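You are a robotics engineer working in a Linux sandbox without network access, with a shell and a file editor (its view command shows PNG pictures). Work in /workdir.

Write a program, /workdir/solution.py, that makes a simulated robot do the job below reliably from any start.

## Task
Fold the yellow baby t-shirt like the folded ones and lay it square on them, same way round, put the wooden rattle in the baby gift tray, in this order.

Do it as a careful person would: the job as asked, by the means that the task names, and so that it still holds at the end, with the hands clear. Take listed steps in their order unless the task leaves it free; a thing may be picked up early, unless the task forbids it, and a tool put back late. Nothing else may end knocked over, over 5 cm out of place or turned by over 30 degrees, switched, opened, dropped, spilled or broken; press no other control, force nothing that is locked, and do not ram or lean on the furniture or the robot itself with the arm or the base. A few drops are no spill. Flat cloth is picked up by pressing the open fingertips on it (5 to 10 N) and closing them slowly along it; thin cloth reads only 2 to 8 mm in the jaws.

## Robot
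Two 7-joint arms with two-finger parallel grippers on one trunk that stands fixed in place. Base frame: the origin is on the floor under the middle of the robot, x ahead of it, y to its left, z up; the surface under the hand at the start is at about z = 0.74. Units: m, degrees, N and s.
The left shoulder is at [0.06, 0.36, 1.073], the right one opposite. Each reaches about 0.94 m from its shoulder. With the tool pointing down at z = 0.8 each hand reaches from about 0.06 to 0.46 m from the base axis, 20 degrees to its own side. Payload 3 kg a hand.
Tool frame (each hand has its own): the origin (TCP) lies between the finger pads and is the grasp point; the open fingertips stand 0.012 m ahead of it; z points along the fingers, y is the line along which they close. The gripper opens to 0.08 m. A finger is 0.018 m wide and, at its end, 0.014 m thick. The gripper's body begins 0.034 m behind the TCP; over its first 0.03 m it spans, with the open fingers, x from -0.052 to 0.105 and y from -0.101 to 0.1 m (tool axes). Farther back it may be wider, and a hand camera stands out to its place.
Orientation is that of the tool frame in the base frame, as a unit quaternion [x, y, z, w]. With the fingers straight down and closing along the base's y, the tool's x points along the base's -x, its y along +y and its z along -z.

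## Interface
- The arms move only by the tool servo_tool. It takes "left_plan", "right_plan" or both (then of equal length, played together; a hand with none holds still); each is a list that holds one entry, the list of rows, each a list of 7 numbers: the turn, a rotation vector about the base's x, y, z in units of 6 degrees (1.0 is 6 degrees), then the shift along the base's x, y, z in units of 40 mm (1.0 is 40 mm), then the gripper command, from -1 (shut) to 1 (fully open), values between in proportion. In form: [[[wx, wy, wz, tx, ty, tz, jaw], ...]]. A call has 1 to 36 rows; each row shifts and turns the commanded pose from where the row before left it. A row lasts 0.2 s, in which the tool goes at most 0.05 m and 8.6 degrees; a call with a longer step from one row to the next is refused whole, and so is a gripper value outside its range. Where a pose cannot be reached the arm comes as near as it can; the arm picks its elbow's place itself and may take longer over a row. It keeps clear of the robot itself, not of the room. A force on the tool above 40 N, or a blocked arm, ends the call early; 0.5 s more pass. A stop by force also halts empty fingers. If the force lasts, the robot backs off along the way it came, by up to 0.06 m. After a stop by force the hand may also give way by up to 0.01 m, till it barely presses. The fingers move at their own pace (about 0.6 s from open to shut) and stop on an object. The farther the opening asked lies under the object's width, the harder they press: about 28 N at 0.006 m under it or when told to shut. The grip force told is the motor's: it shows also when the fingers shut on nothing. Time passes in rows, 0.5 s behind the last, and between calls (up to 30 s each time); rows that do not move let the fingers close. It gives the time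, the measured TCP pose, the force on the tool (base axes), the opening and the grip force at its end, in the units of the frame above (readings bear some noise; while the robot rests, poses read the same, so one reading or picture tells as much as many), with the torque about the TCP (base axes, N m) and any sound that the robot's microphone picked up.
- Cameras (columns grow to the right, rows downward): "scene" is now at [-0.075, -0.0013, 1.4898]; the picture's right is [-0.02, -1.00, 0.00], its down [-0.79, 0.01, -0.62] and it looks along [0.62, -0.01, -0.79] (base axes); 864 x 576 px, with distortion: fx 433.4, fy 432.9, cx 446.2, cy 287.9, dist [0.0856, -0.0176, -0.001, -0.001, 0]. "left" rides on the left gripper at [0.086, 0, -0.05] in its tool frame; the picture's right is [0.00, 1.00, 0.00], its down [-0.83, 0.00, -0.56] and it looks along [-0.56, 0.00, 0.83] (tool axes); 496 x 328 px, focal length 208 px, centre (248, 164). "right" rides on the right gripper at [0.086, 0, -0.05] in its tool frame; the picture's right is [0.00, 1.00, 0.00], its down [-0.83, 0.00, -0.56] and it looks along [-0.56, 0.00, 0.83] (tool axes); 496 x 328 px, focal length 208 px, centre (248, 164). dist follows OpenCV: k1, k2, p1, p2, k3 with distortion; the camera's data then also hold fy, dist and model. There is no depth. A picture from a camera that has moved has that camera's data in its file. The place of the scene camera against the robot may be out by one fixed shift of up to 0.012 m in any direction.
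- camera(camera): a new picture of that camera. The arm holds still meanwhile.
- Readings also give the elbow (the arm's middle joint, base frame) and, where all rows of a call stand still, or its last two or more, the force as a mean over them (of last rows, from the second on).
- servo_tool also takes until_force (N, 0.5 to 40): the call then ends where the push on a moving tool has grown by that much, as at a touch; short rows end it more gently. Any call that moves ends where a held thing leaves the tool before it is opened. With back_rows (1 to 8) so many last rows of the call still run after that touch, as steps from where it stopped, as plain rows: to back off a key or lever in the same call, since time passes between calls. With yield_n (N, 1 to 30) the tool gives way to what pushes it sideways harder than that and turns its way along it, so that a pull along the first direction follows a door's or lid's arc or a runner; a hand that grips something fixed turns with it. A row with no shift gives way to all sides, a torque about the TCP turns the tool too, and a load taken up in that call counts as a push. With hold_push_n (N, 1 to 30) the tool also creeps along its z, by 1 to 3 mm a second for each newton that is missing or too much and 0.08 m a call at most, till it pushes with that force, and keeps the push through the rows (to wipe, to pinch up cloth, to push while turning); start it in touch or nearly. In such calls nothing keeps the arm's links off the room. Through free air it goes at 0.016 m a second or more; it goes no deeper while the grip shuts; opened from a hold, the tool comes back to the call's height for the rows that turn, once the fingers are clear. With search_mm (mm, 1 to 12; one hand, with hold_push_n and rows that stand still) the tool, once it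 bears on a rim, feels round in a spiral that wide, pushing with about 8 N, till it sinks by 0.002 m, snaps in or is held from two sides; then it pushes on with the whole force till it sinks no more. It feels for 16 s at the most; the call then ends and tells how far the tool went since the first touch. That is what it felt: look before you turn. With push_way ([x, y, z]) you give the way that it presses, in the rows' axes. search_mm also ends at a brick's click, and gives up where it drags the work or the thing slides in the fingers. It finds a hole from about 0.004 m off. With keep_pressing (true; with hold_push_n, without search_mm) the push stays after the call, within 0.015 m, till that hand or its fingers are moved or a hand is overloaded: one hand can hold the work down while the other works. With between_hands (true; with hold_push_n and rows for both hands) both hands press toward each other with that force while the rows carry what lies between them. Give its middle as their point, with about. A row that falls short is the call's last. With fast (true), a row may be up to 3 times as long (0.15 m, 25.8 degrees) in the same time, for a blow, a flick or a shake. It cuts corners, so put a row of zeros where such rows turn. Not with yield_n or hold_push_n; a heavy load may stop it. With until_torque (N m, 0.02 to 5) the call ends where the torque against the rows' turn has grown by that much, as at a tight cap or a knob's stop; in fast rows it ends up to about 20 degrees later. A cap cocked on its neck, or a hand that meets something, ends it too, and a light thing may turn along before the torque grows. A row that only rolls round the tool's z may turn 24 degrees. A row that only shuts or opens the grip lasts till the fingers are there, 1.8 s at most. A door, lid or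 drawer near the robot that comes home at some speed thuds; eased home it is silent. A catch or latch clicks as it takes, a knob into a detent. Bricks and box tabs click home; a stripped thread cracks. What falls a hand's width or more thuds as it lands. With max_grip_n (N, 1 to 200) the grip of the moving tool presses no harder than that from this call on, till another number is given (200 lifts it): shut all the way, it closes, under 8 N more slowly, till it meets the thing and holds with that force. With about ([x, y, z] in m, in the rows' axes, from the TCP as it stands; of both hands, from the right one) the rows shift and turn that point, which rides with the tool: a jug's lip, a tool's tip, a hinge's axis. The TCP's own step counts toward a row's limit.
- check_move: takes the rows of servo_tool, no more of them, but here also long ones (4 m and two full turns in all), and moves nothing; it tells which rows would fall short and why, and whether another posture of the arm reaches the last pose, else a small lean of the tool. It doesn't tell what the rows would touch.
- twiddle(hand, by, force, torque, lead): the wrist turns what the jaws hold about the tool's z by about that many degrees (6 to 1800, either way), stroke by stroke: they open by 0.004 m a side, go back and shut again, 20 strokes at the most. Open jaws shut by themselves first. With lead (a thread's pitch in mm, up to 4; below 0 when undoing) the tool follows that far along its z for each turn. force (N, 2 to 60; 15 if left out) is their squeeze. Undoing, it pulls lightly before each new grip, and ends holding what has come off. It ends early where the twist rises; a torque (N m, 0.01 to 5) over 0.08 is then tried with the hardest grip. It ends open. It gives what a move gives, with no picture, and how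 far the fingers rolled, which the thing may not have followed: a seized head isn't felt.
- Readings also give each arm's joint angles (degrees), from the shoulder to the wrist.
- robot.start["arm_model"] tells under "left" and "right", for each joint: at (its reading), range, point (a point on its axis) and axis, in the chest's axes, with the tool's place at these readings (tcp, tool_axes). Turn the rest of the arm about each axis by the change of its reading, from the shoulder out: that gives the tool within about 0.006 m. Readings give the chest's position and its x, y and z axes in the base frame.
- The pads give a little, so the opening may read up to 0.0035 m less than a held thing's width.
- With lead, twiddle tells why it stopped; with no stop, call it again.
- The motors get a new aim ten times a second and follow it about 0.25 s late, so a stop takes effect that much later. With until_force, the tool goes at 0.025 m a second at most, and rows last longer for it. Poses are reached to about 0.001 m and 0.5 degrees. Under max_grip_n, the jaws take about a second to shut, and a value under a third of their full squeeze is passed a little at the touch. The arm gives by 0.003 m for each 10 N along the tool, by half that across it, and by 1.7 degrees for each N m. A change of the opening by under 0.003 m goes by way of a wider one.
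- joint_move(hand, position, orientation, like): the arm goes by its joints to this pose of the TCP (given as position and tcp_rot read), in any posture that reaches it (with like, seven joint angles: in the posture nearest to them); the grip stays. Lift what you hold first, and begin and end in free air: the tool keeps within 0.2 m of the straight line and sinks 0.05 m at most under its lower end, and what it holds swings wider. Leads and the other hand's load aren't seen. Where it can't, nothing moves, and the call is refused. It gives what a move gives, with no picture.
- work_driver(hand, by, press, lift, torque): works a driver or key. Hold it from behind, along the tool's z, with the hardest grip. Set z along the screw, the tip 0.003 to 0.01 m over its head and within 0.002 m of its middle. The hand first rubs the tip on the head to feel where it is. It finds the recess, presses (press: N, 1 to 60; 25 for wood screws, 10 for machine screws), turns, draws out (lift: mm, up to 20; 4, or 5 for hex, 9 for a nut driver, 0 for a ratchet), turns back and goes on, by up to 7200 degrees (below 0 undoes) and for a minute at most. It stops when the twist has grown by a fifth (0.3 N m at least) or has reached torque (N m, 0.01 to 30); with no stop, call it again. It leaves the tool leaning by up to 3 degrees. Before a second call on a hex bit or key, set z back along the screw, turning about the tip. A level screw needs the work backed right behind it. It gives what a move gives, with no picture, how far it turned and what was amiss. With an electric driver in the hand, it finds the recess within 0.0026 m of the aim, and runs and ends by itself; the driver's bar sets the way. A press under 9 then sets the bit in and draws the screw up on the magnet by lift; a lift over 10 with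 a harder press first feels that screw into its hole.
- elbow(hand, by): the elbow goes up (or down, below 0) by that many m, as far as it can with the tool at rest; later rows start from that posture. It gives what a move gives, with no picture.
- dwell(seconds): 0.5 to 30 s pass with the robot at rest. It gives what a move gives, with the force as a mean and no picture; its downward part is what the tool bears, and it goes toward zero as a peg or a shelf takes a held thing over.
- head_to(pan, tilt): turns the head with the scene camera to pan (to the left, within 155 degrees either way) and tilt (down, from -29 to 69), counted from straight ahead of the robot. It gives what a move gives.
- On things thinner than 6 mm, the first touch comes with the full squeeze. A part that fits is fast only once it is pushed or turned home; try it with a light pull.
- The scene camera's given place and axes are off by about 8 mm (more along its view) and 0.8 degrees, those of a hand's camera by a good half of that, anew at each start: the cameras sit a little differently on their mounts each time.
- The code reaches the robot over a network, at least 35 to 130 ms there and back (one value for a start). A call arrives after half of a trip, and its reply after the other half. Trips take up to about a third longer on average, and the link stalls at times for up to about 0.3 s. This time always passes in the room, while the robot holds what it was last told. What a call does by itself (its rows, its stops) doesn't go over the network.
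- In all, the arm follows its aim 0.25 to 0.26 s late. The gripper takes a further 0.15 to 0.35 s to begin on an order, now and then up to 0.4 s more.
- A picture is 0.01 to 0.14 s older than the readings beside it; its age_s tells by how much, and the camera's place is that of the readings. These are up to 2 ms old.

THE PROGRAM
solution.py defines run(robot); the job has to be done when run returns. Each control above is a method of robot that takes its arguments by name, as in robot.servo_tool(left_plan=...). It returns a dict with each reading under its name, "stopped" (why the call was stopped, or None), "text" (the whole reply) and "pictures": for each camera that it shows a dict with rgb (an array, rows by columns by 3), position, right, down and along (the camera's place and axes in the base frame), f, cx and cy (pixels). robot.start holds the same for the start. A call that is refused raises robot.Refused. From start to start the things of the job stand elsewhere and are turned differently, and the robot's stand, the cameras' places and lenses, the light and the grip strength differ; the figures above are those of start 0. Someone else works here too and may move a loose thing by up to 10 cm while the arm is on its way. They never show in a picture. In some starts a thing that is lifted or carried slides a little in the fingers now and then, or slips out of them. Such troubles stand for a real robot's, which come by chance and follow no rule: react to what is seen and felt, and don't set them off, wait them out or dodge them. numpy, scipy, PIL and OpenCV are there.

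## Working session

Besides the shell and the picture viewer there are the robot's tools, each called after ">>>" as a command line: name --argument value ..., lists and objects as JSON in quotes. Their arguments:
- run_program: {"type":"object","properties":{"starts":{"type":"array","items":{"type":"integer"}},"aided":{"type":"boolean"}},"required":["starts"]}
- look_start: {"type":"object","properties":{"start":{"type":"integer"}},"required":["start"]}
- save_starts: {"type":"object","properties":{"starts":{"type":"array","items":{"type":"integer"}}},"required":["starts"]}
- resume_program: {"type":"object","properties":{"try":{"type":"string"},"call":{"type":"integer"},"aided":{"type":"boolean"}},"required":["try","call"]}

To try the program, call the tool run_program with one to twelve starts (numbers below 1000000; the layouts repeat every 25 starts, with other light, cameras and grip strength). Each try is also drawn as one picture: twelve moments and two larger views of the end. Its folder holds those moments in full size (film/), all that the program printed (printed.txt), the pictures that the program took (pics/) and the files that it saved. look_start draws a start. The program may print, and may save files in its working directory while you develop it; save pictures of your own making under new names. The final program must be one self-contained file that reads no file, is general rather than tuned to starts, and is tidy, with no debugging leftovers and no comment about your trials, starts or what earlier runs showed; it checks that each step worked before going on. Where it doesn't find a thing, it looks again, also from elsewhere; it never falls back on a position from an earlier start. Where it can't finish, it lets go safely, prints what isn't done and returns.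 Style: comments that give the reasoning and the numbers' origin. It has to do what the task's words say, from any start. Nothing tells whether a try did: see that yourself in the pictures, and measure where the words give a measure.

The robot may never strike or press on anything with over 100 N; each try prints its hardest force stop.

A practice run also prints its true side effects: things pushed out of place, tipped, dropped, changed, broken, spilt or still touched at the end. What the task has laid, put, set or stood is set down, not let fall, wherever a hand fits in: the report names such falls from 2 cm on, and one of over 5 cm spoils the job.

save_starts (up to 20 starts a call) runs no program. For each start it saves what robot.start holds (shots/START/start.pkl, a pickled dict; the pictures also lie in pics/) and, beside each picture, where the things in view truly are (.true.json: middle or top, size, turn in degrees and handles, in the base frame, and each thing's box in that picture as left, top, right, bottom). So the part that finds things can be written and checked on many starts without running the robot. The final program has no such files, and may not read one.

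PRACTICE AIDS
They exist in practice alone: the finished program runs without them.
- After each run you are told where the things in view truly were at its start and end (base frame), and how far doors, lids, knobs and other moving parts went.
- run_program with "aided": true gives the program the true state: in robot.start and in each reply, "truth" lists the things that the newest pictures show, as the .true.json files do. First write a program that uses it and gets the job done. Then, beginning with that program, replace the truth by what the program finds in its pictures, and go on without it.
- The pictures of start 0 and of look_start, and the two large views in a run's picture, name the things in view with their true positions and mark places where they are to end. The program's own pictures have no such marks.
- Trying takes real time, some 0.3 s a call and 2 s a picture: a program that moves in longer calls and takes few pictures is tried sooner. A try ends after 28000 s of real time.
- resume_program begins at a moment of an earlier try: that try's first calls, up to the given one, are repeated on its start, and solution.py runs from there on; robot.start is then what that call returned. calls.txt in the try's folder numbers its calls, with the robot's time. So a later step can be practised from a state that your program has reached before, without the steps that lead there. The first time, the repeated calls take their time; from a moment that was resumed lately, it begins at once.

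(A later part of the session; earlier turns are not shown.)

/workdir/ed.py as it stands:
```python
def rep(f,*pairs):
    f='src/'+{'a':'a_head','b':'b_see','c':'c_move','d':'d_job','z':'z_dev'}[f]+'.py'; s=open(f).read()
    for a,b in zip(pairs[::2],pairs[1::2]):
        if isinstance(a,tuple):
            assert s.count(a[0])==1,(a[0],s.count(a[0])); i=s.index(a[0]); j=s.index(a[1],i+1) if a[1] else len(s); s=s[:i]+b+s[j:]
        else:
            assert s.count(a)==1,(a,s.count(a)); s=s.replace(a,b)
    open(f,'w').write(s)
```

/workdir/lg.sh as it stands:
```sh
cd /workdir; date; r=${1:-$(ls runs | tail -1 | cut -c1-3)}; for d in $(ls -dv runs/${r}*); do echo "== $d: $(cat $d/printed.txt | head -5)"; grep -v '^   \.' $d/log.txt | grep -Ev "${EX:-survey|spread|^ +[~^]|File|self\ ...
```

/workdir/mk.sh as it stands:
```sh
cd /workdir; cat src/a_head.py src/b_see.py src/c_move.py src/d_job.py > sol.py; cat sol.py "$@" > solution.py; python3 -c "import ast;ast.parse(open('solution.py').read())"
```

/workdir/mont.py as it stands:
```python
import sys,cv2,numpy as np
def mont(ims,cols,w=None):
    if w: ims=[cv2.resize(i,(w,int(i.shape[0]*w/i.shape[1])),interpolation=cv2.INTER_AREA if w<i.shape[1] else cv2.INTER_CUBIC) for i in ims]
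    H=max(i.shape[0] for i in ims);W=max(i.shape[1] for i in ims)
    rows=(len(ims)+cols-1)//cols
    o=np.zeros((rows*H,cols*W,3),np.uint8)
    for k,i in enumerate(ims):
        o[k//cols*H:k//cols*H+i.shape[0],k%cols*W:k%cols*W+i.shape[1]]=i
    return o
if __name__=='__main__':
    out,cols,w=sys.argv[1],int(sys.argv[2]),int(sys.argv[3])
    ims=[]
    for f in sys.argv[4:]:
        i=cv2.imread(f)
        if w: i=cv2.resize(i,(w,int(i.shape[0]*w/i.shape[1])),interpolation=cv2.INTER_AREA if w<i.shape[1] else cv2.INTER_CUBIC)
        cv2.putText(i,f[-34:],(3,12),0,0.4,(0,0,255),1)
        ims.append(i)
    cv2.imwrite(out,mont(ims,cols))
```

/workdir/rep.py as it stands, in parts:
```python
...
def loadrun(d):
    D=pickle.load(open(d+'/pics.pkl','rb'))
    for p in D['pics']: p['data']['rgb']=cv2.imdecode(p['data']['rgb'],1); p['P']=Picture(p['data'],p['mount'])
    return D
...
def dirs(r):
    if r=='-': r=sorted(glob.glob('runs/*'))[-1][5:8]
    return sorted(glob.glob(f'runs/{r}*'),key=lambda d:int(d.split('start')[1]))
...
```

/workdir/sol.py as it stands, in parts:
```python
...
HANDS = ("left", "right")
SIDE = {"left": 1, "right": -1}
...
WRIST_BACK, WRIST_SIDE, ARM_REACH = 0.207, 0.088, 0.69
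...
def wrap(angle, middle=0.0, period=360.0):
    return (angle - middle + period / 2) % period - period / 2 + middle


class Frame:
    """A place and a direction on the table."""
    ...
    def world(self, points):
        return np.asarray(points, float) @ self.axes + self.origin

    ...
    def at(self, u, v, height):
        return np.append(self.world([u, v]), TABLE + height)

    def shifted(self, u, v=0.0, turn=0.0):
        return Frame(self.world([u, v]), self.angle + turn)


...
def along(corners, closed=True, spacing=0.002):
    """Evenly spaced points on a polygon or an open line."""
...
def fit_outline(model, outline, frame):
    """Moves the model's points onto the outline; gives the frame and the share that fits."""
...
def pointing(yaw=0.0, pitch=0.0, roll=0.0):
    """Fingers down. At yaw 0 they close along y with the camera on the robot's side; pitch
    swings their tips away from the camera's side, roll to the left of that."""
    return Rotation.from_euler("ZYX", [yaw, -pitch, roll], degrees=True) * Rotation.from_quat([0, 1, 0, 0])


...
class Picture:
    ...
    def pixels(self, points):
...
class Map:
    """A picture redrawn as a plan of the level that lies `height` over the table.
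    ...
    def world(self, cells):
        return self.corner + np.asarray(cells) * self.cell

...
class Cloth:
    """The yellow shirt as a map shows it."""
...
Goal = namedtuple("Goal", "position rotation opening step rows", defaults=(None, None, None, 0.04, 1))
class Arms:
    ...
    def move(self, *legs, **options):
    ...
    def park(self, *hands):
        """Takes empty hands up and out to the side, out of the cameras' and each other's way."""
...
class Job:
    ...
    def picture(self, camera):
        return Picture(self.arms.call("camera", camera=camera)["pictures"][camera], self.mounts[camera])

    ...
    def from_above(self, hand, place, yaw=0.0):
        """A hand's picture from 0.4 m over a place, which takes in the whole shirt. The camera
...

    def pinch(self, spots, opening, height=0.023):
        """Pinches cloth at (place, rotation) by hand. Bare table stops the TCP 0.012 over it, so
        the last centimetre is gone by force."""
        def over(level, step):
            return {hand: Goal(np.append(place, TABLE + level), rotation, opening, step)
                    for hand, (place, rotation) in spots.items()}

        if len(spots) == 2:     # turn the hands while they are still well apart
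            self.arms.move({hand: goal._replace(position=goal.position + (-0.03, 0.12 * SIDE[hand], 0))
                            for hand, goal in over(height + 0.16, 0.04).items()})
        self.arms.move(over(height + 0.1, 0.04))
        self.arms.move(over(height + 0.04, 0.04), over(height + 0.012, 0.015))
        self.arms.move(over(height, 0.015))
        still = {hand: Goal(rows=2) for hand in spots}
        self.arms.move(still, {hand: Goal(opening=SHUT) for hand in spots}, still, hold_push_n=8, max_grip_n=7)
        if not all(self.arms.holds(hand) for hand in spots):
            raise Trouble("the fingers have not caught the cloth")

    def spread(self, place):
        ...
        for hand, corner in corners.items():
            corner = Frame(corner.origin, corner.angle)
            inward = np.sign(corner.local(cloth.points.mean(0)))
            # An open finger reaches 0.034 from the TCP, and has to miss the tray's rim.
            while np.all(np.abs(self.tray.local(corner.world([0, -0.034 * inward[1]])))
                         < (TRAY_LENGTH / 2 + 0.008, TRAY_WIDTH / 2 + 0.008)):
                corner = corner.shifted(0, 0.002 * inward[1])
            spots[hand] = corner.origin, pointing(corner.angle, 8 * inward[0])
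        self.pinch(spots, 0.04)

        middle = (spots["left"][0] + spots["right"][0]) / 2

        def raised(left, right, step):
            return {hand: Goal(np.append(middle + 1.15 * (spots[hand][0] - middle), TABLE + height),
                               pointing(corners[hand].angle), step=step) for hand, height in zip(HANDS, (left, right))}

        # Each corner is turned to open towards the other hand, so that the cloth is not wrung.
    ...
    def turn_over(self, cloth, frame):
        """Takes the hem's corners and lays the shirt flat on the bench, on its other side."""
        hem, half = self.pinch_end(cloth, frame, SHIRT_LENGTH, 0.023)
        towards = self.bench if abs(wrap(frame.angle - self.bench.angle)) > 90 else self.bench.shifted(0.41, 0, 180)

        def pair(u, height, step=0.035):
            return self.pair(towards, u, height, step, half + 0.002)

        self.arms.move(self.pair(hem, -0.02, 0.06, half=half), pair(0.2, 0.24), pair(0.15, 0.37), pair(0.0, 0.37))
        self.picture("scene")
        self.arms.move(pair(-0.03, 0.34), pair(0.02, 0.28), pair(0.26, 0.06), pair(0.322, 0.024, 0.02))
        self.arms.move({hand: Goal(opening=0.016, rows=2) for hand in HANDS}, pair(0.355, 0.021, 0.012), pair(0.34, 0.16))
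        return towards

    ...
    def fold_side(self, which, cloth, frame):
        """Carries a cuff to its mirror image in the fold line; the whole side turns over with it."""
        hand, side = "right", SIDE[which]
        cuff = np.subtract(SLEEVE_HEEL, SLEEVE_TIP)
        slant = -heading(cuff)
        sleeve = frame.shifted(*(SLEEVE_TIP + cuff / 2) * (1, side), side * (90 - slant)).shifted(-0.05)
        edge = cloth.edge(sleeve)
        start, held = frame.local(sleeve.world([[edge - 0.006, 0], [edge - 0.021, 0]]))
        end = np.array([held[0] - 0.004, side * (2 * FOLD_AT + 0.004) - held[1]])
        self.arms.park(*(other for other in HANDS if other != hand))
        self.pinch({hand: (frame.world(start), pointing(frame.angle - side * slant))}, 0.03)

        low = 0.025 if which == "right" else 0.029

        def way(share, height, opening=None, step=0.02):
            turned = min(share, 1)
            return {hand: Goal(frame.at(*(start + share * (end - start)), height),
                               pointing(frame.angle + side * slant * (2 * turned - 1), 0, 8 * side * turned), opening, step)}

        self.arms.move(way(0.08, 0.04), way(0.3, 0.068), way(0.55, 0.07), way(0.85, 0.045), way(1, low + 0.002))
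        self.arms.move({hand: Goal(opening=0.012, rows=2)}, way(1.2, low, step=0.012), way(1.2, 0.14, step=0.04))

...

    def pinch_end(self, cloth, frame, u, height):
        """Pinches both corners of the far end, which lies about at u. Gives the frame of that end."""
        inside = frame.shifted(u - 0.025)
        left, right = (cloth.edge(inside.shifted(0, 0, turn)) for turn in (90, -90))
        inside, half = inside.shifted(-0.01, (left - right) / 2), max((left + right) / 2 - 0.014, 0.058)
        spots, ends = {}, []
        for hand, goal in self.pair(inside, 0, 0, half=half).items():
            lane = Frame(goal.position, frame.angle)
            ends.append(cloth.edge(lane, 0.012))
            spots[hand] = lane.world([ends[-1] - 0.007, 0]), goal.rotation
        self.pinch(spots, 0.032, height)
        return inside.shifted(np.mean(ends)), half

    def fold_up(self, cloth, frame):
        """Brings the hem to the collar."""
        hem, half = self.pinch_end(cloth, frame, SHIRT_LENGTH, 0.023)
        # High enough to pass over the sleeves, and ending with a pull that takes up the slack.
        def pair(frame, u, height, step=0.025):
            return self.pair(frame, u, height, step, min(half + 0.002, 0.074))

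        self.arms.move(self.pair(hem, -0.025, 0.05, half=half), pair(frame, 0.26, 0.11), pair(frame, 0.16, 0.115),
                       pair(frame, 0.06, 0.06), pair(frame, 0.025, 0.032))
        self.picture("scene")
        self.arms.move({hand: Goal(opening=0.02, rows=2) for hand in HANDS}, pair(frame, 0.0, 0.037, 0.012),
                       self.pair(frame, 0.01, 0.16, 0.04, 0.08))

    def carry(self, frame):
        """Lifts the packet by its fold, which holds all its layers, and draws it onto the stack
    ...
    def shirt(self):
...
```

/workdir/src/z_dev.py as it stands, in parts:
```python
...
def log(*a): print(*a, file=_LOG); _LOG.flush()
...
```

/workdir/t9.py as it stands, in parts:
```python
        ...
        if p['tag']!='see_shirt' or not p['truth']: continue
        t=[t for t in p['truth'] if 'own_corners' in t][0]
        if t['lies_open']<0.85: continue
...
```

View /workdir/v/c.jpg

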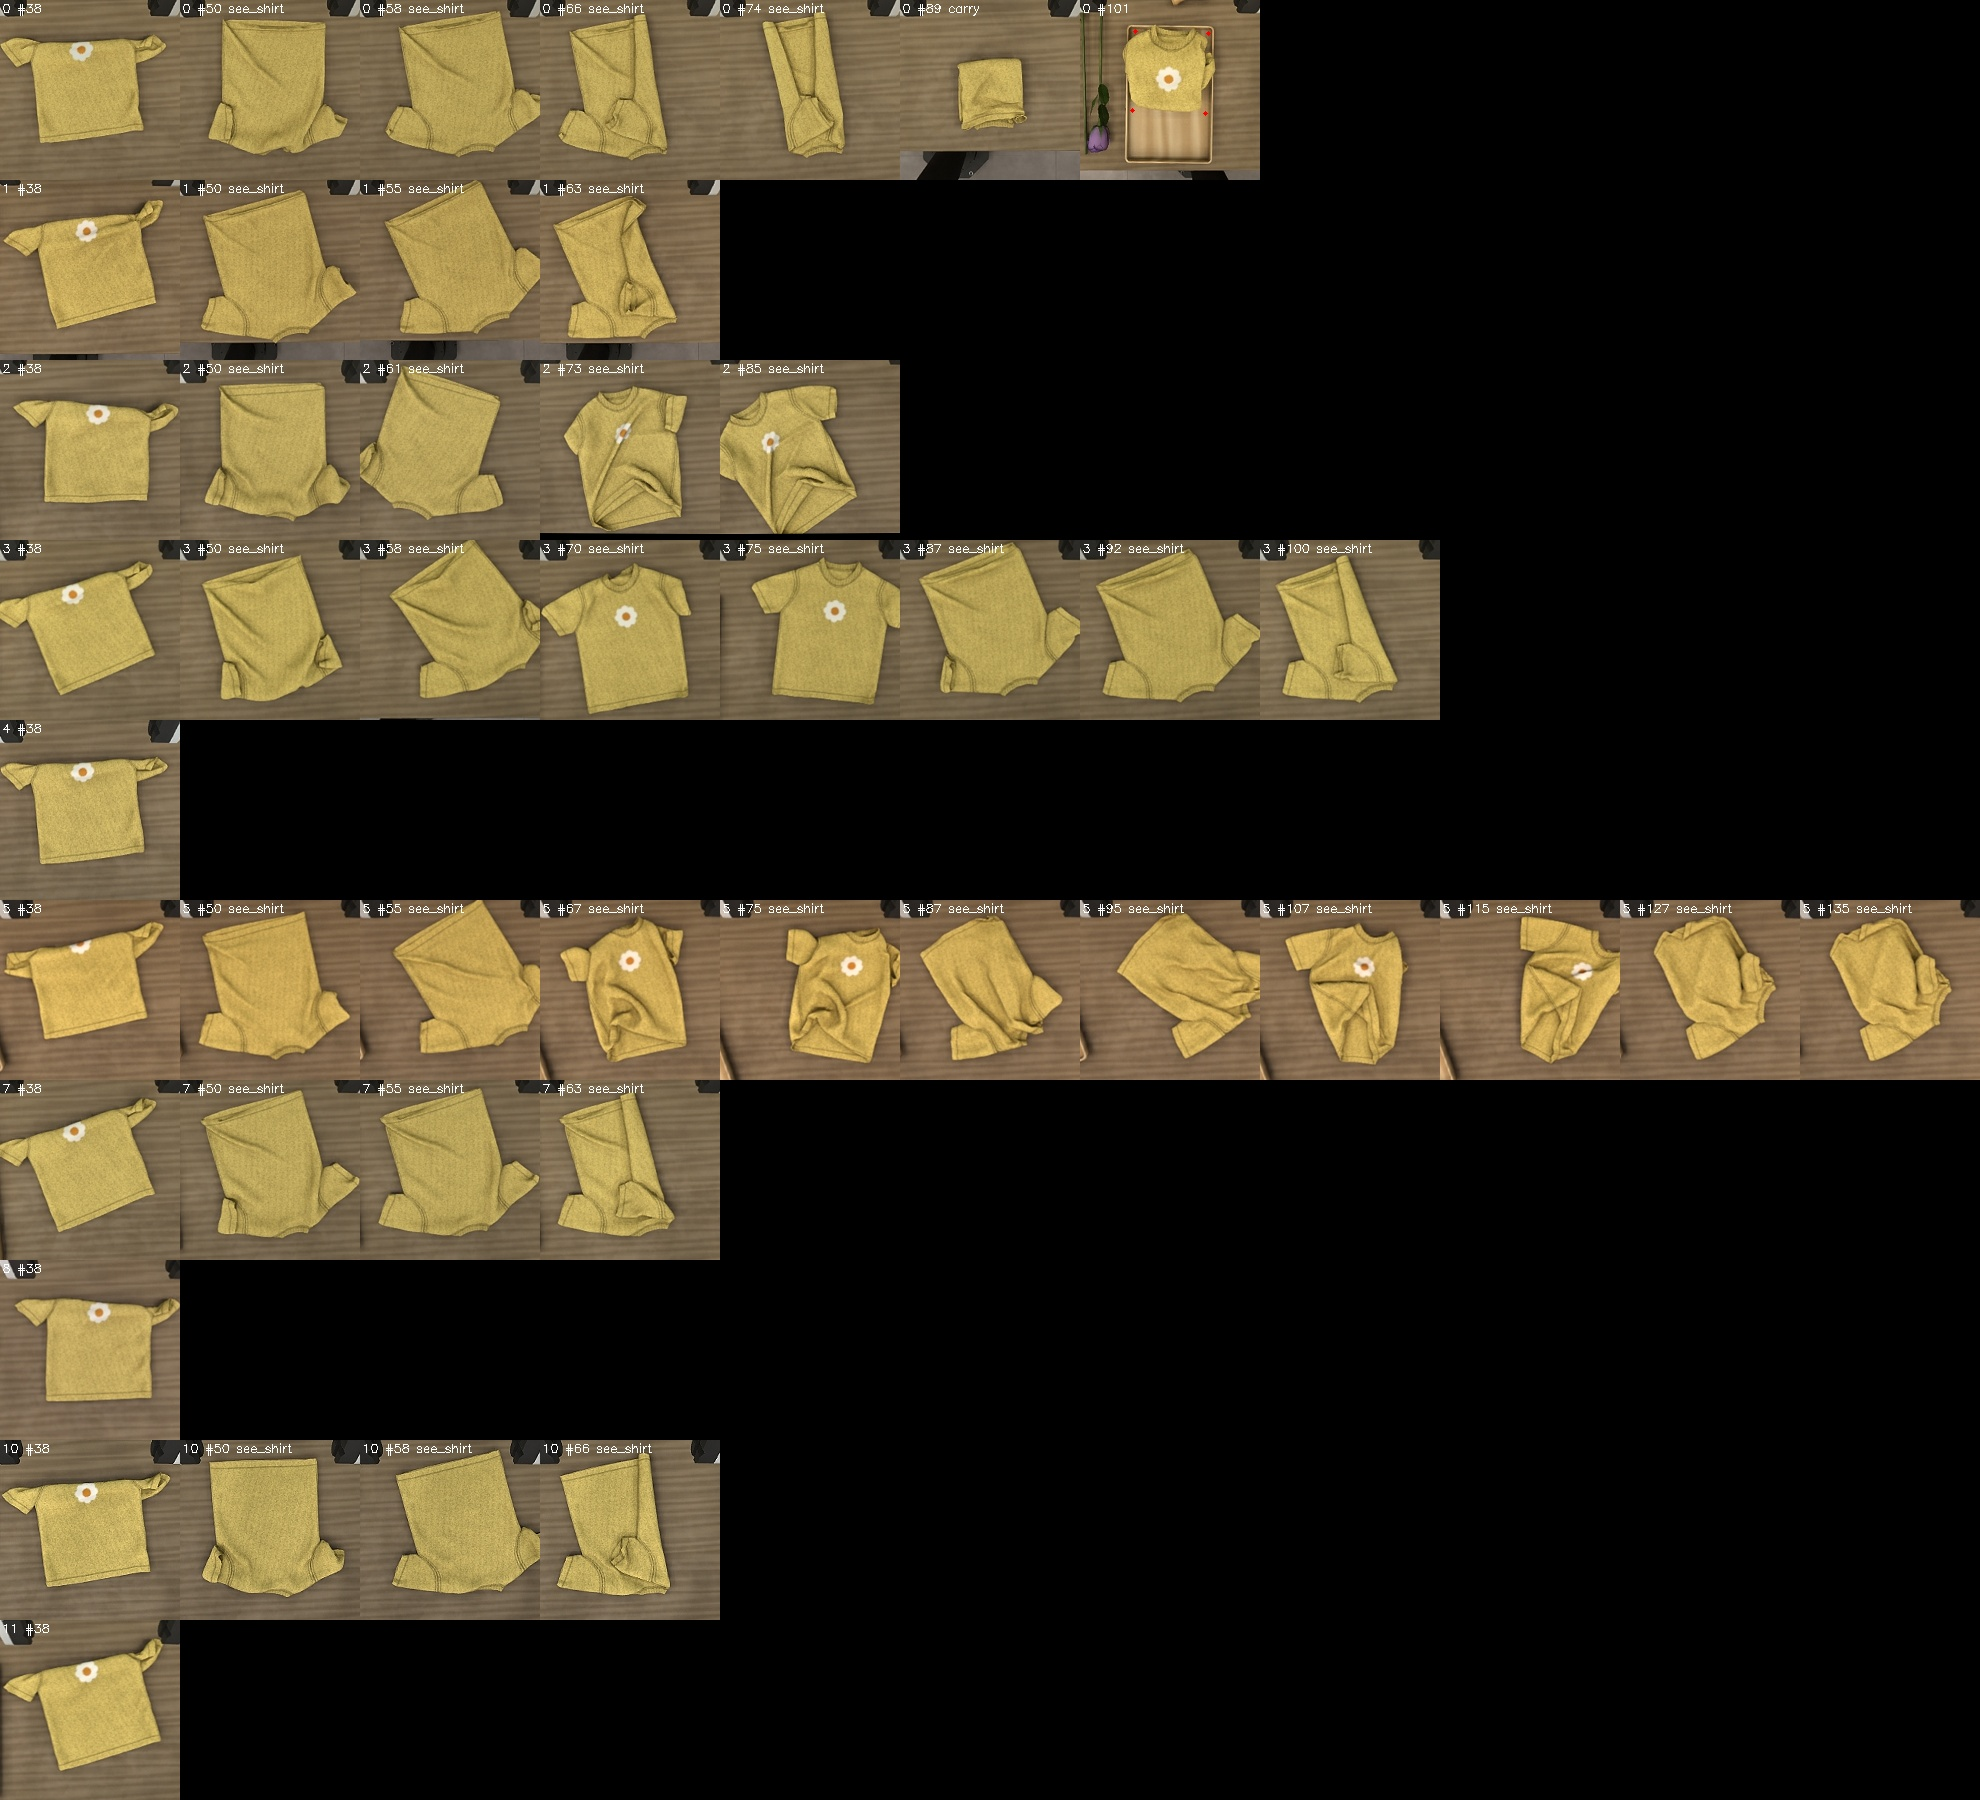

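```bash
cd /workdir; python3 p.py && cat > p.py <<'E'
from ed import rep
rep('d', 'def pinch(self, spots, opening, height=0.023):', 'def pinch(self, spots, height=0.023, opening=0.04, tilt=3):',
'spot.axes[0], 3)', 'spot.axes[0], tilt)', '            opening = 0.04\n', '            opening += 0.004\n',
'self.pinch(spots, 0.04)', 'self.pinch(spots)',
'sleeve.shifted(edge - 0.006, 0, 180), pointing(frame.angle - side * slant))}, 0.03)', 'sleeve.shifted(edge - 0.013, 0, 180), pointing(frame.angle - side * slant))})',
'[[edge - 0.006, 0], [edge - 0.021, 0]]', '[[edge - 0.013, 0], [edge - 0.031, 0]]',
'def pinch_end(self, cloth, frame, u, height):', 'def pinch_end(self, cloth, frame, u, height, opening=0.04, tilt=3):',
'ends[-1] - 0.007, 0, 180)', 'ends[-1] + 0.007 - opening / 2, 0, 180)',
'self.pinch(spots, 0.032, height)', 'self.pinch(spots, height, opening, tilt)',
'self.pair(hem, -0.02, 0.06, half=half)', 'self.pair(hem, -0.026, 0.06, half=half)',
'pair(0.26, 0.06), pair(0.322, 0.024, 0.02))', 'pair(0.25, 0.06), pair(0.312, 0.024, 0.02))',
'pair(-0.03, 0.34), pair(0.02, 0.28)', 'pair(-0.03, 0.33), pair(0.02, 0.27)',
'pair(frame, 0.05, 0.06), pair(frame, 0.01, 0.032))', 'pair(frame, 0.06, 0.06), pair(frame, 0.02, 0.032))',
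'self.pair(hem, -0.025, 0.05, half=half)', 'self.pair(hem, -0.03, 0.05, half=half)')
E
python3 p.py; bash mk.sh; cat > exp.py <<'E'

def carry2(self, cloth, frame, opening, tilt):
    frame, _ = fit_outline(along([(0.04, 0.072), (0.16, 0.072), (0.16, -0.072), (0.04, -0.072)], closed=False), cloth.outline, frame)
    log('frame', frame)
    end, half = self.pinch_end(cloth, frame.shifted(0.16, 0, 180), 0.13, 0.03, opening, tilt)
    def pair(frame, u, height, step=0.025):
        return self.pair(frame, u, height, step, half)
    self.arms.move(pair(end, -0.04, 0.07))
    self.picture("scene")
    self.arms.move(pair(end, -0.12, 0.17), pair(end, -0.13, 0.26), pair(self.stack, -0.09, 0.26))
    self.picture("scene")
    self.arms.move(pair(self.stack, -0.088, 0.2), pair(self.stack, -0.05, 0.165), pair(self.stack, 0.025, 0.1),
                   pair(self.stack, 0.05, 0.072, 0.015))
    self.arms.move({hand: Goal(opening=0.03, rows=2) for hand in HANDS}, pair(self.stack, 0.08, 0.075, 0.01),
                   pair(self.stack, 0.08, 0.16))
    self.from_above("left", self.stack.origin)

def exp(job, pic, start):
    cloth = Cloth(Map(pic, 0.015, job.bench.world([0.09, 0]), 0.3))
    frame = Frame(cloth.points.mean(0), job.bench.angle).shifted(-0.08)
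    carry2(job, cloth, frame, 0.055, 9)
E
python3 res.py 030,031 exp.py
```

```text
(no output)
```

>>> resume_program --try "031_start0" --call 89 --aided true

```text
start 0: the program ran to its end; ended at 232 s after 14 calls; force stops 0; side effects: none; picture: runs/032_start0/film.png
truly, at the start (base frame, m): yellow baby t-shirt middle [0.489, -0.143, 0.761], its own corners (two of the hem, then the upper outer ends) [[0.415, -0.211, 0.742], [0.467, -0.204, 0.761], [0.567, -0.237, 0.743], [0.467, -0.045, 0.741]], the middle of its top edge [0.569, -0.186, 0.748], 26% lying open; wooden rattle middle [0.734, 0.141, 0.76], turned -70.0 degrees; tray top [0.482, 0.197, 0.745], turned -91.0 degrees; folded baby t-shirt middle [0.537, 0.195, 0.775], turned -90.0 degrees; long lavender rose middle [0.696, 0.368, 0.754], turned 180.0 degrees; folded baby t-shirt middle [0.537, 0.194, 0.755], turned -91.0 degrees; short lavender rose middle [0.574, 0.412, 0.754], turned 0.0 degrees; long lavender rose middle [0.696, 0.457, 0.754], turned 180.0 degrees; baby gift tray middle [0.482, 0.197, 0.751], turned -91.0 degrees; handle peg middle [0.565, -0.531, 0.771], turned -90.0 degrees; short lavender rose middle [0.574, 0.502, 0.754], turned 0.0 degrees; peg block middle [0.565, -0.555, 0.757], turned -90.0 degrees; handle peg middle [0.565, -0.579, 0.771], turned -90.0 degrees; short divider middle [0.675, -0.555, 0.768], turned 0.0 degrees; long divider middle [0.75, -0.519, 0.768], turned 0.0 degrees; short lavender rose middle [0.575, 0.562, 0.754], turned 0.0 degrees
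truly, at the end (base frame, m): yellow baby t-shirt middle [0.527, 0.184, 0.802], its own corners (two of the hem, then the upper outer ends) [[0.612, 0.228, 0.806], [0.63, 0.145, 0.791], [0.476, 0.188, 0.82], [0.553, 0.191, 0.805]], the middle of its top edge [0.543, 0.132, 0.826], 30% lying open; wooden rattle middle [0.734, 0.141, 0.76], turned -70.0 degrees; tray top [0.482, 0.197, 0.745], turned -91.0 degrees; folded baby t-shirt middle [0.537, 0.195, 0.775], turned -90.0 degrees; handle peg middle [0.565, -0.531, 0.771], turned -90.0 degrees; handle peg middle [0.565, -0.579, 0.771], turned -90.0 degrees; folded baby t-shirt middle [0.537, 0.194, 0.755], turned -91.0 degrees; peg block middle [0.565, -0.555, 0.757], turned -90.0 degrees; baby gift tray middle [0.482, 0.197, 0.751], turned -91.0 degrees; long lavender rose middle [0.696, 0.368, 0.754], turned 180.0 degrees; short divider middle [0.675, -0.555, 0.768], turned 0.0 degrees; short lavender rose middle [0.574, 0.412, 0.754], turned 0.0 degrees; long lavender rose middle [0.696, 0.457, 0.754], turned 180.0 degrees; long divider middle [0.75, -0.519, 0.768], turned 0.0 degrees; short divider middle [0.75, -0.591, 0.768], turned 0.0 degrees; divider stand middle [0.75, -0.555, 0.749], turned 0.0 degrees
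```

```bash
cd /workdir; d=runs/$(ls -t runs | head -1); echo $d; cut -c1-250 $d/log.txt
```

```text
runs/032_start0
frame F(0.350,-0.245,4.5)
   . 90 t 197.1 pinch | l [ 0.33  -0.047  0.936] F[-0.2, -0.6, 0.2] w0.0557 g0.1 q[34, -2, 25, 152, 18, 8, -45] | r [ 0.349 -0.42   0.929] F[-0.7, 1.1, 0.1] w0.056 g0.0 q[-39, -37, 29, 174, 46, 44, -145]
   . 91 t 199.0 pinch | l [ 0.357 -0.17   0.867] F[0.2, -0.7, -0.4] w0.0557 g0.0 q[50, 24, 8, 129, -15, 5, -16] | r [ 0.378 -0.301  0.871] F[-0.3, 0.0, 0.8] w0.0548 g0.1 q[-31, -18, 51, 170, 66, 24, -137]
   . 92 t 200.7 pinch | l [ 0.359 -0.17   0.784] F[0.0, 0.4, -0.3] w0.0557 g0.1 q[56, 36, 2, 126, -17, -4, -13] | r [ 0.376 -0.301  0.783] F[0.2, -0.4, -0.1] w0.0548 g0.0 q[-18, 17, 36, 154, 115, -2, -194]
   . 93 t 201.7 pinch | l [ 0.359 -0.168  0.77 ] F[-0.1, 0.7, 0.6] w0.0557 g0.2 q[58, 38, 0, 125, -17, -6, -13] | r [ 0.377 -0.299  0.77 ] F[0.1, -0.2, 0.3] w0.0548 g0.0 q[-9, 19, 27, 153, 118, 0, -197]
   . 94 t 207.1 pinch | l [ 0.362 -0.174  0.758] F[-0.6, 2.2, 7.9] w0.0091 g5.0 q[58, 40, 0, 123, -16, -6, -13] | r [ 0.38  -0.296  0.758] F[1.7, -0.5, 7.2] w0.0134 g4.8 q[-1, 21, 19, 150, 124, 2, -204]
  pinched 94 ('l', 0.758, 0.0091, 5.0) ('r', 0.7576, 0.0134, 4.8)
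   . 95 t 208.6  | l [ 0.38  -0.167  0.805] F[0.4, -1.0, -1.4] w0.0063 g12.2 q[31, 36, 24, 123, -15, 6, -22] | r [ 0.392 -0.3    0.806] F[0.3, 0.4, 0.9] w0.0076 g6.4 q[-7, 6, 20, 164, 42, 12, -122]
   . 97 t 215.0  | l [0.452 0.264 1.   ] F[-0.7, -0.9, -0.3] w0.0063 g11.9 q[-14, -22, 25, 151, 26, 50, -99] | r [0.445 0.133 1.   ] F[1.0, -0.3, -0.8] w0.0075 g6.1 q[14, 14, 38, 121, 8, 32, -45]
   . 99 t 219.0  | l [0.584 0.259 0.813] F[-0.4, 0.8, 0.2] w0.0062 g11.6 q[-13, 26, 22, 131, 3, 24, -88] | r [0.585 0.127 0.813] F[-0.2, 0.3, 1.2] w0.0078 g6.7 q[18, 48, 26, 98, -5, 25, -51]
   . 100 t 222.1  | l [0.619 0.257 0.9  ] F[1.2, 0.1, -1.8] w0.0305 g0.0 q[-14, 18, 23, 124, 5, 38, -88] | r [0.615 0.125 0.899] F[0.6, -0.4, 0.0] w0.0301 g0.0 q[16, 42, 28, 93, -3, 36, -51]
   . 101 t 227.0  | r [ 0.448 -0.497  1.04 ] F[-0.9, 0.2, 1.1] w0.0796 g0.0 q[-45, -24, 25, 146, 12, 56, -29]
   . 102 t 231.3  | l [0.581 0.197 1.05 ] F[0.2, 0.1, 0.7] w0.0801 g0.0 q[4, 22, 12, 90, 5, 101, 16]
  true 103 (75,36,66) (96,-47,51) (-60,-9,80) (17,-3,65) (9,-62,86) top 0.101 0.3
END 103 real 97
```

```bash
cd /workdir; cat > raw.py <<'E'
# usage: raw.py dir[,dir] cell  -> zoomed crops around the yellow cloth of all pictures
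from rep import *
ims=[];N=int(sys.argv[2]) if len(sys.argv)>2 else 380
pat=sys.argv[3] if len(sys.argv)>3 else '.'
for r in sys.argv[1].split(','):
  for d in dirs(r):
    D=loadrun(d)
    for p in D['pics']:
        if not re.search(pat,'%d %s:%s'%(p['n'],p['tag'],p['cam'])): continue
        t=[t for t in p['truth'] or [] if 'own_corners' in t]
        c=np.array(t[0]['centre']) if t else Frame(*D['job']['stack']).at(0,0,0.05)
        x,y=p['P'].pixels(c); s=p['data']['f']*0.16/np.linalg.norm(c-p['P'].position)
        M=np.array([[N/2/s,0,N/2-x*N/2/s],[0,N/2/s,N/2-y*N/2/s]])
        im=cv2.warpAffine(p['data']['rgb'],M,(N,N),flags=cv2.INTER_CUBIC)[:,:,::-1].copy()
        cv2.putText(im,'%s #%d'%(d[5:],p['n']),(2,12),0,0.4,(255,255,255),1); ims.append(im)
cv2.imwrite('v/c.jpg',mont(ims,min(len(ims),1980//N)))
E
python3 raw.py 032 400
```

```text
(no output)
```

View /workdir/v/c.jpg

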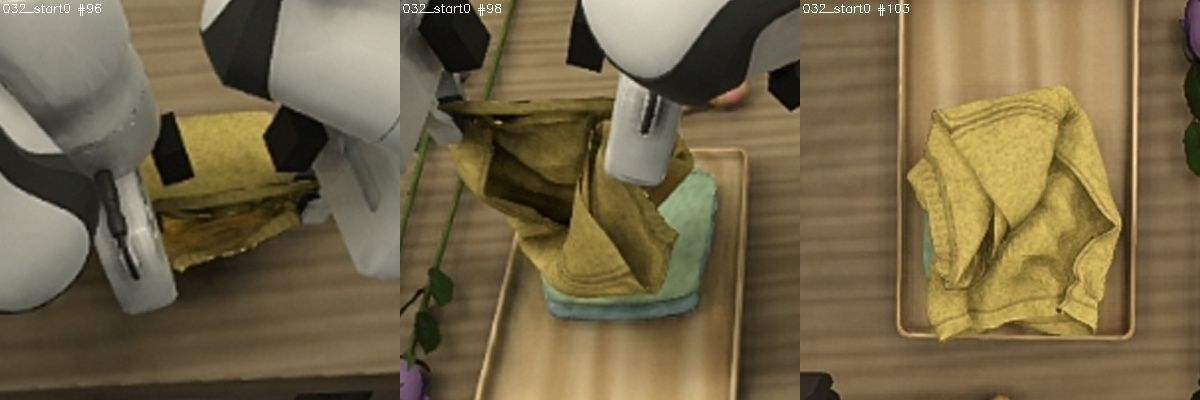

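```bash
cd /workdir; cat > exp.py <<'E'

def carry2(self, cloth, frame):
    frame, _ = fit_outline(along([(0.04, 0.072), (0.16, 0.072), (0.16, -0.072), (0.04, -0.072)], closed=False), cloth.outline, frame)
    fold, half = self.pinch_end(cloth, frame, 0.16, 0.027)
    def pair(frame, u, height, step=0.025):
        return self.pair(frame, u, height, step, half)
    self.arms.move(pair(fold, -0.03, 0.06), pair(fold, -0.11, 0.17), pair(fold, -0.11, 0.26))
    self.picture("scene")
    self.arms.move(pair(self.stack, 0.09, 0.26), pair(self.stack, 0.085, 0.215))
    self.picture("scene")
    self.arms.move(pair(self.stack, 0.045, 0.18))
    self.picture("scene")
    self.arms.move(pair(self.stack, 0.0, 0.155))
    self.picture("scene")
    self.arms.move(pair(self.stack, -0.04, 0.115))
    self.picture("scene")
    self.arms.move(pair(self.stack, -0.064, 0.072, 0.015))
    self.arms.move({hand: Goal(opening=0.03, rows=2) for hand in HANDS}, pair(self.stack, -0.08, 0.082, 0.01),
                   pair(self.stack, -0.08, 0.16))
    self.from_above("left", self.stack.origin)

def exp(job, pic, start):
    cloth = Cloth(Map(pic, 0.015, job.bench.world([0.09, 0]), 0.3))
    frame = Frame(cloth.points.mean(0), job.bench.angle).shifted(-0.08)
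    job.picture("right")
    carry2(job, cloth, frame)
E
python3 res.py 030,031 exp.py
```

```text
(no output)
```

>>> resume_program --try "031_start0" --call 89 --aided true

```text
start 0: the program ran to its end; ended at 236 s after 22 calls; force stops 0; side effects: none; picture: runs/033_start0/film.png
truly, at the start (base frame, m): yellow baby t-shirt middle [0.489, -0.143, 0.761], its own corners (two of the hem, then the upper outer ends) [[0.415, -0.211, 0.742], [0.467, -0.204, 0.761], [0.567, -0.237, 0.743], [0.467, -0.045, 0.741]], the middle of its top edge [0.569, -0.186, 0.748], 26% lying open; wooden rattle middle [0.734, 0.141, 0.76], turned -70.0 degrees; tray top [0.482, 0.197, 0.745], turned -91.0 degrees; folded baby t-shirt middle [0.537, 0.195, 0.775], turned -90.0 degrees; long lavender rose middle [0.696, 0.368, 0.754], turned 180.0 degrees; folded baby t-shirt middle [0.537, 0.194, 0.755], turned -91.0 degrees; short lavender rose middle [0.574, 0.412, 0.754], turned 0.0 degrees; long lavender rose middle [0.696, 0.457, 0.754], turned 180.0 degrees; baby gift tray middle [0.482, 0.197, 0.751], turned -91.0 degrees; handle peg middle [0.565, -0.531, 0.771], turned -90.0 degrees; short lavender rose middle [0.574, 0.502, 0.754], turned 0.0 degrees; peg block middle [0.565, -0.555, 0.757], turned -90.0 degrees; handle peg middle [0.565, -0.579, 0.771], turned -90.0 degrees; short divider middle [0.675, -0.555, 0.768], turned 0.0 degrees; long divider middle [0.75, -0.519, 0.768], turned 0.0 degrees; short lavender rose middle [0.575, 0.562, 0.754], turned 0.0 degrees
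truly, at the end (base frame, m): yellow baby t-shirt middle [0.518, 0.203, 0.801], its own corners (two of the hem, then the upper outer ends) [[0.583, 0.243, 0.797], [0.56, 0.128, 0.796], [0.561, 0.248, 0.812], [0.551, 0.173, 0.792]], the middle of its top edge [0.622, 0.205, 0.787], 29% lying open; wooden rattle middle [0.734, 0.141, 0.76], turned -70.0 degrees; folded baby t-shirt middle [0.537, 0.195, 0.775], turned -90.0 degrees; handle peg middle [0.565, -0.531, 0.771], turned -90.0 degrees; handle peg middle [0.565, -0.579, 0.771], turned -90.0 degrees; folded baby t-shirt middle [0.537, 0.194, 0.755], turned -91.0 degrees; peg block middle [0.565, -0.555, 0.757], turned -90.0 degrees; baby gift tray middle [0.482, 0.197, 0.751], turned -91.0 degrees; long lavender rose middle [0.696, 0.368, 0.754], turned 180.0 degrees; short divider middle [0.675, -0.555, 0.768], turned 0.0 degrees; short lavender rose middle [0.574, 0.412, 0.754], turned 0.0 degrees; long lavender rose middle [0.696, 0.457, 0.754], turned 180.0 degrees; long divider middle [0.75, -0.519, 0.768], turned 0.0 degrees; short divider middle [0.75, -0.591, 0.768], turned 0.0 degrees; divider stand middle [0.75, -0.555, 0.749], turned 0.0 degrees; short lavender rose middle [0.574, 0.502, 0.754], turned 0.0 degrees
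```

```bash
cd /workdir; bash lg.sh; python3 raw.py - 400
```

```text
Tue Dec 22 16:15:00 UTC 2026
== runs/033_start0: 
  true 90 (7,-15,14) (30,-120,29) (83,11,11) (66,-88,14) (-1,-63,2) top 0.039 0.27
  pinched 95 ('l', 0.7598, 0.0099, 5.9) ('r', 0.7586, 0.0148, 4.5)
  true 111 (46,50,57) (26,-66,56) (24,54,72) (16,-21,52) (86,13,47) top 0.081 0.29
END 111 real 117
```

View /workdir/v/c.jpg

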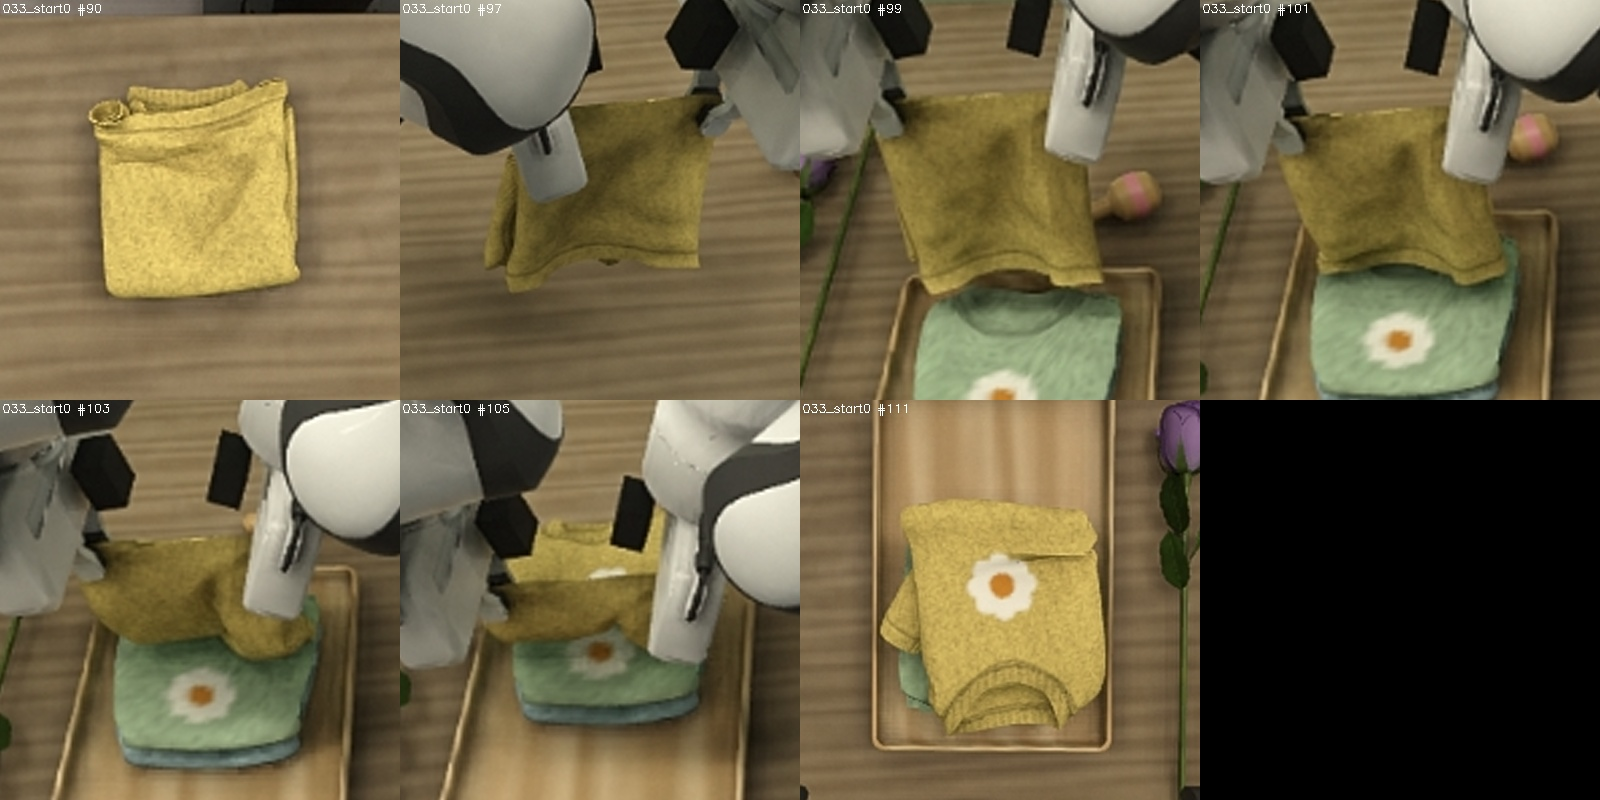

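```bash
cd /workdir; cat > p.py <<'E'
from ed import rep
rep('d', ('    @staticmethod\n    def pair(', '    def pinch_end'), '''    @staticmethod
    def pair(frame, half, u, height, tilt=0.0, step=0.025):
        """Both hands side by side, closing along u and tilted towards it. Back to back, with their
        cameras outward and leaning apart, they come near enough to each other for the folded shirt."""
        way = 1 if abs(wrap(frame.angle)) < 90 else -1
        apart = np.degrees(np.arcsin((0.121 - half) / WRIST_BACK))      # the wrists need 0.242 between them
        across = np.clip(40 * frame.origin[1], -5, 5)                   # the arm that reaches across leans more
        return {hand: Goal(frame.at(u, way * side * half, height),
                           tilted(pointing(wrap(frame.angle, 0, 180) - 90 * side, max(apart - side * across, 0)),
                                  frame.axes[0], tilt), step=step) for hand, side in SIDE.items()}

    def sweep(self, frame, half, *stations, step=0.025):
        """Takes the pair of hands through stations of (u, height) or (u, height, tilt)."""
        self.arms.move(*(self.pair(frame, half, *station, step=step) for station in stations))

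    def release(self, opening):
        self.arms.move({hand: Goal(opening=opening, rows=2) for hand in HANDS})

''',
'self.pair(inside, 0, 0, half=half)', 'self.pair(inside, half, 0, 0)',
('        def pair(u, height, step=0.035):', '        return towards'), '''        self.sweep(hem, half, (-0.026, 0.06))
        self.sweep(towards, half + 0.002, (0.2, 0.24), (0.15, 0.365), (0.0, 0.365), step=0.035)
        self.sweep(towards, half + 0.002, (-0.03, 0.33), (0.02, 0.27), (0.25, 0.06), (0.312, 0.024), step=0.03)
        self.release(0.02)
        self.sweep(towards, half + 0.002, (0.355, 0.021), step=0.012)
        self.sweep(towards, half + 0.002, (0.34, 0.16), step=0.04)
''',
('        def pair(frame, u, height, step=0.025):\n            return self.pair(frame, u, height, step, min', '    def carry'), '''        self.sweep(hem, half, (-0.03, 0.05))
        self.sweep(frame, half + 0.002, (0.25, 0.105), (0.16, 0.11), (0.06, 0.055), (0.02, 0.03))
        self.release(0.02)
        self.sweep(frame, half + 0.002, (-0.012, 0.037), step=0.012)
        self.sweep(frame, 0.08, (0.0, 0.16), step=0.04)

''',
('        fold, half = self.pinch_end(cloth, frame, 0.16, 0.027)', '    def shirt'), '''        fold, half = self.pinch_end(cloth, frame, 0.16, 0.027, 0.03)
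        self.sweep(fold, half, (-0.025, 0.06), (-0.11, 0.18), (-0.11, 0.27))
        self.sweep(self.stack, half, (0.115, 0.27, 15), (0.115, 0.18, 15))
        self.picture("scene")
        self.sweep(self.stack, half, (0.05, 0.165, 20), (0.0, 0.143, 20))
        self.picture("scene")
        self.sweep(self.stack, half, (-0.04, 0.108, 20), (-0.062, 0.082, 20), (-0.072, 0.066, 20), step=0.015)
        self.release(0.03)
        self.sweep(self.stack, half, (-0.088, 0.082, 20), (-0.088, 0.16), step=0.015)

''')
E
python3 p.py; bash mk.sh; cat > exp.py <<'E'

def exp(job, pic, start):
    cloth = Cloth(Map(pic, 0.015, job.bench.world([0.09, 0]), 0.3))
    frame = Frame(cloth.points.mean(0), job.bench.angle).shifted(-0.08)
    job.see_stack = lambda: None
    job.carry(frame)
    job.from_above("left", job.stack.origin)
    job.arms.park(); job.picture("scene")
E
python3 res.py 030,031 exp.py
```

```text
(no output)
```

>>> resume_program --try "031_start0" --call 89 --aided true

```text
start 0: the program ran to its end; ended at 245 s after 21 calls; force stops 0; side effects: none; picture: runs/034_start0/film.png
truly, at the start (base frame, m): yellow baby t-shirt middle [0.489, -0.143, 0.761], its own corners (two of the hem, then the upper outer ends) [[0.415, -0.211, 0.742], [0.467, -0.204, 0.761], [0.567, -0.237, 0.743], [0.467, -0.045, 0.741]], the middle of its top edge [0.569, -0.186, 0.748], 26% lying open; wooden rattle middle [0.734, 0.141, 0.76], turned -70.0 degrees; tray top [0.482, 0.197, 0.745], turned -91.0 degrees; folded baby t-shirt middle [0.537, 0.195, 0.775], turned -90.0 degrees; long lavender rose middle [0.696, 0.368, 0.754], turned 180.0 degrees; folded baby t-shirt middle [0.537, 0.194, 0.755], turned -91.0 degrees; short lavender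 rose middle [0.574, 0.412, 0.754], turned 0.0 degrees; long lavender rose middle [0.696, 0.457, 0.754], turned 180.0 degrees; baby gift tray middle [0.482, 0.197, 0.751], turned -91.0 degrees; handle peg middle [0.565, -0.531, 0.771], turned -90.0 degrees; short lavender rose middle [0.574, 0.502, 0.754], turned 0.0 degrees; peg block middle [0.565, -0.555, 0.757], turned -90.0 degrees; handle peg middle [0.565, -0.579, 0.771], turned -90.0 degrees; short divider middle [0.675, -0.555, 0.768], turned 0.0 degrees; long divider middle [0.75, -0.519, 0.768], turned 0.0 degrees; short lavender rose middle [0.575, 0.562, 0.754], turned 0.0 degrees
truly, at the end (base frame, m): yellow baby t-shirt middle [0.536, 0.199, 0.796], its own corners (two of the hem, then the upper outer ends) [[0.608, 0.283, 0.781], [0.596, 0.107, 0.801], [0.582, 0.239, 0.796], [0.579, 0.178, 0.791]], the middle of its top edge [0.631, 0.195, 0.783], 33% lying open; wooden rattle middle [0.734, 0.141, 0.76], turned -70.0 degrees; tray top [0.482, 0.197, 0.745], turned -91.0 degrees; handle peg middle [0.565, -0.531, 0.771], turned -90.0 degrees; handle peg middle [0.565, -0.579, 0.771], turned -90.0 degrees; long lavender rose middle [0.696, 0.457, 0.754], turned 180.0 degrees; peg block middle [0.565, -0.555, 0.757], turned -90.0 degrees; long lavender rose middle [0.696, 0.368, 0.754], turned 180.0 degrees; eight-sided vase middle [0.55, 0.74, 0.84], turned -68.0 degrees; short divider middle [0.675, -0.555, 0.768], turned 0.0 degrees; short lavender rose middle [0.574, 0.502, 0.754], turned 0.0 degrees; short lavender rose middle [0.575, 0.562, 0.754], turned 0.0 degrees; short lavender rose middle [0.574, 0.412, 0.754], turned 0.0 degrees; stem grid middle [0.392, 0.74, 0.774], turned -68.0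 degrees; short lavender rose middle [0.575, 0.622, 0.754], turned 0.0 degrees; long divider middle [0.75, -0.519, 0.768], turned 0.0 degrees
```

```bash
cd /workdir; bash lg.sh; python3 raw.py - 400
```

```text
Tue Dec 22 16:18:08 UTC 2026
== runs/034_start0: 
  true 91 (7,-15,14) (30,-120,29) (83,11,11) (66,-88,14) (-1,-63,2) top 0.039 0.27
  pinched 96 ('l', 0.7606, 0.0135, 5.2) ('r', 0.7587, 0.0071, 5.1)
  true 108 (69,91,41) (63,-86,61) (45,46,56) (44,-15,51) (95,3,43) top 0.078 0.33
END 110 real 129
```

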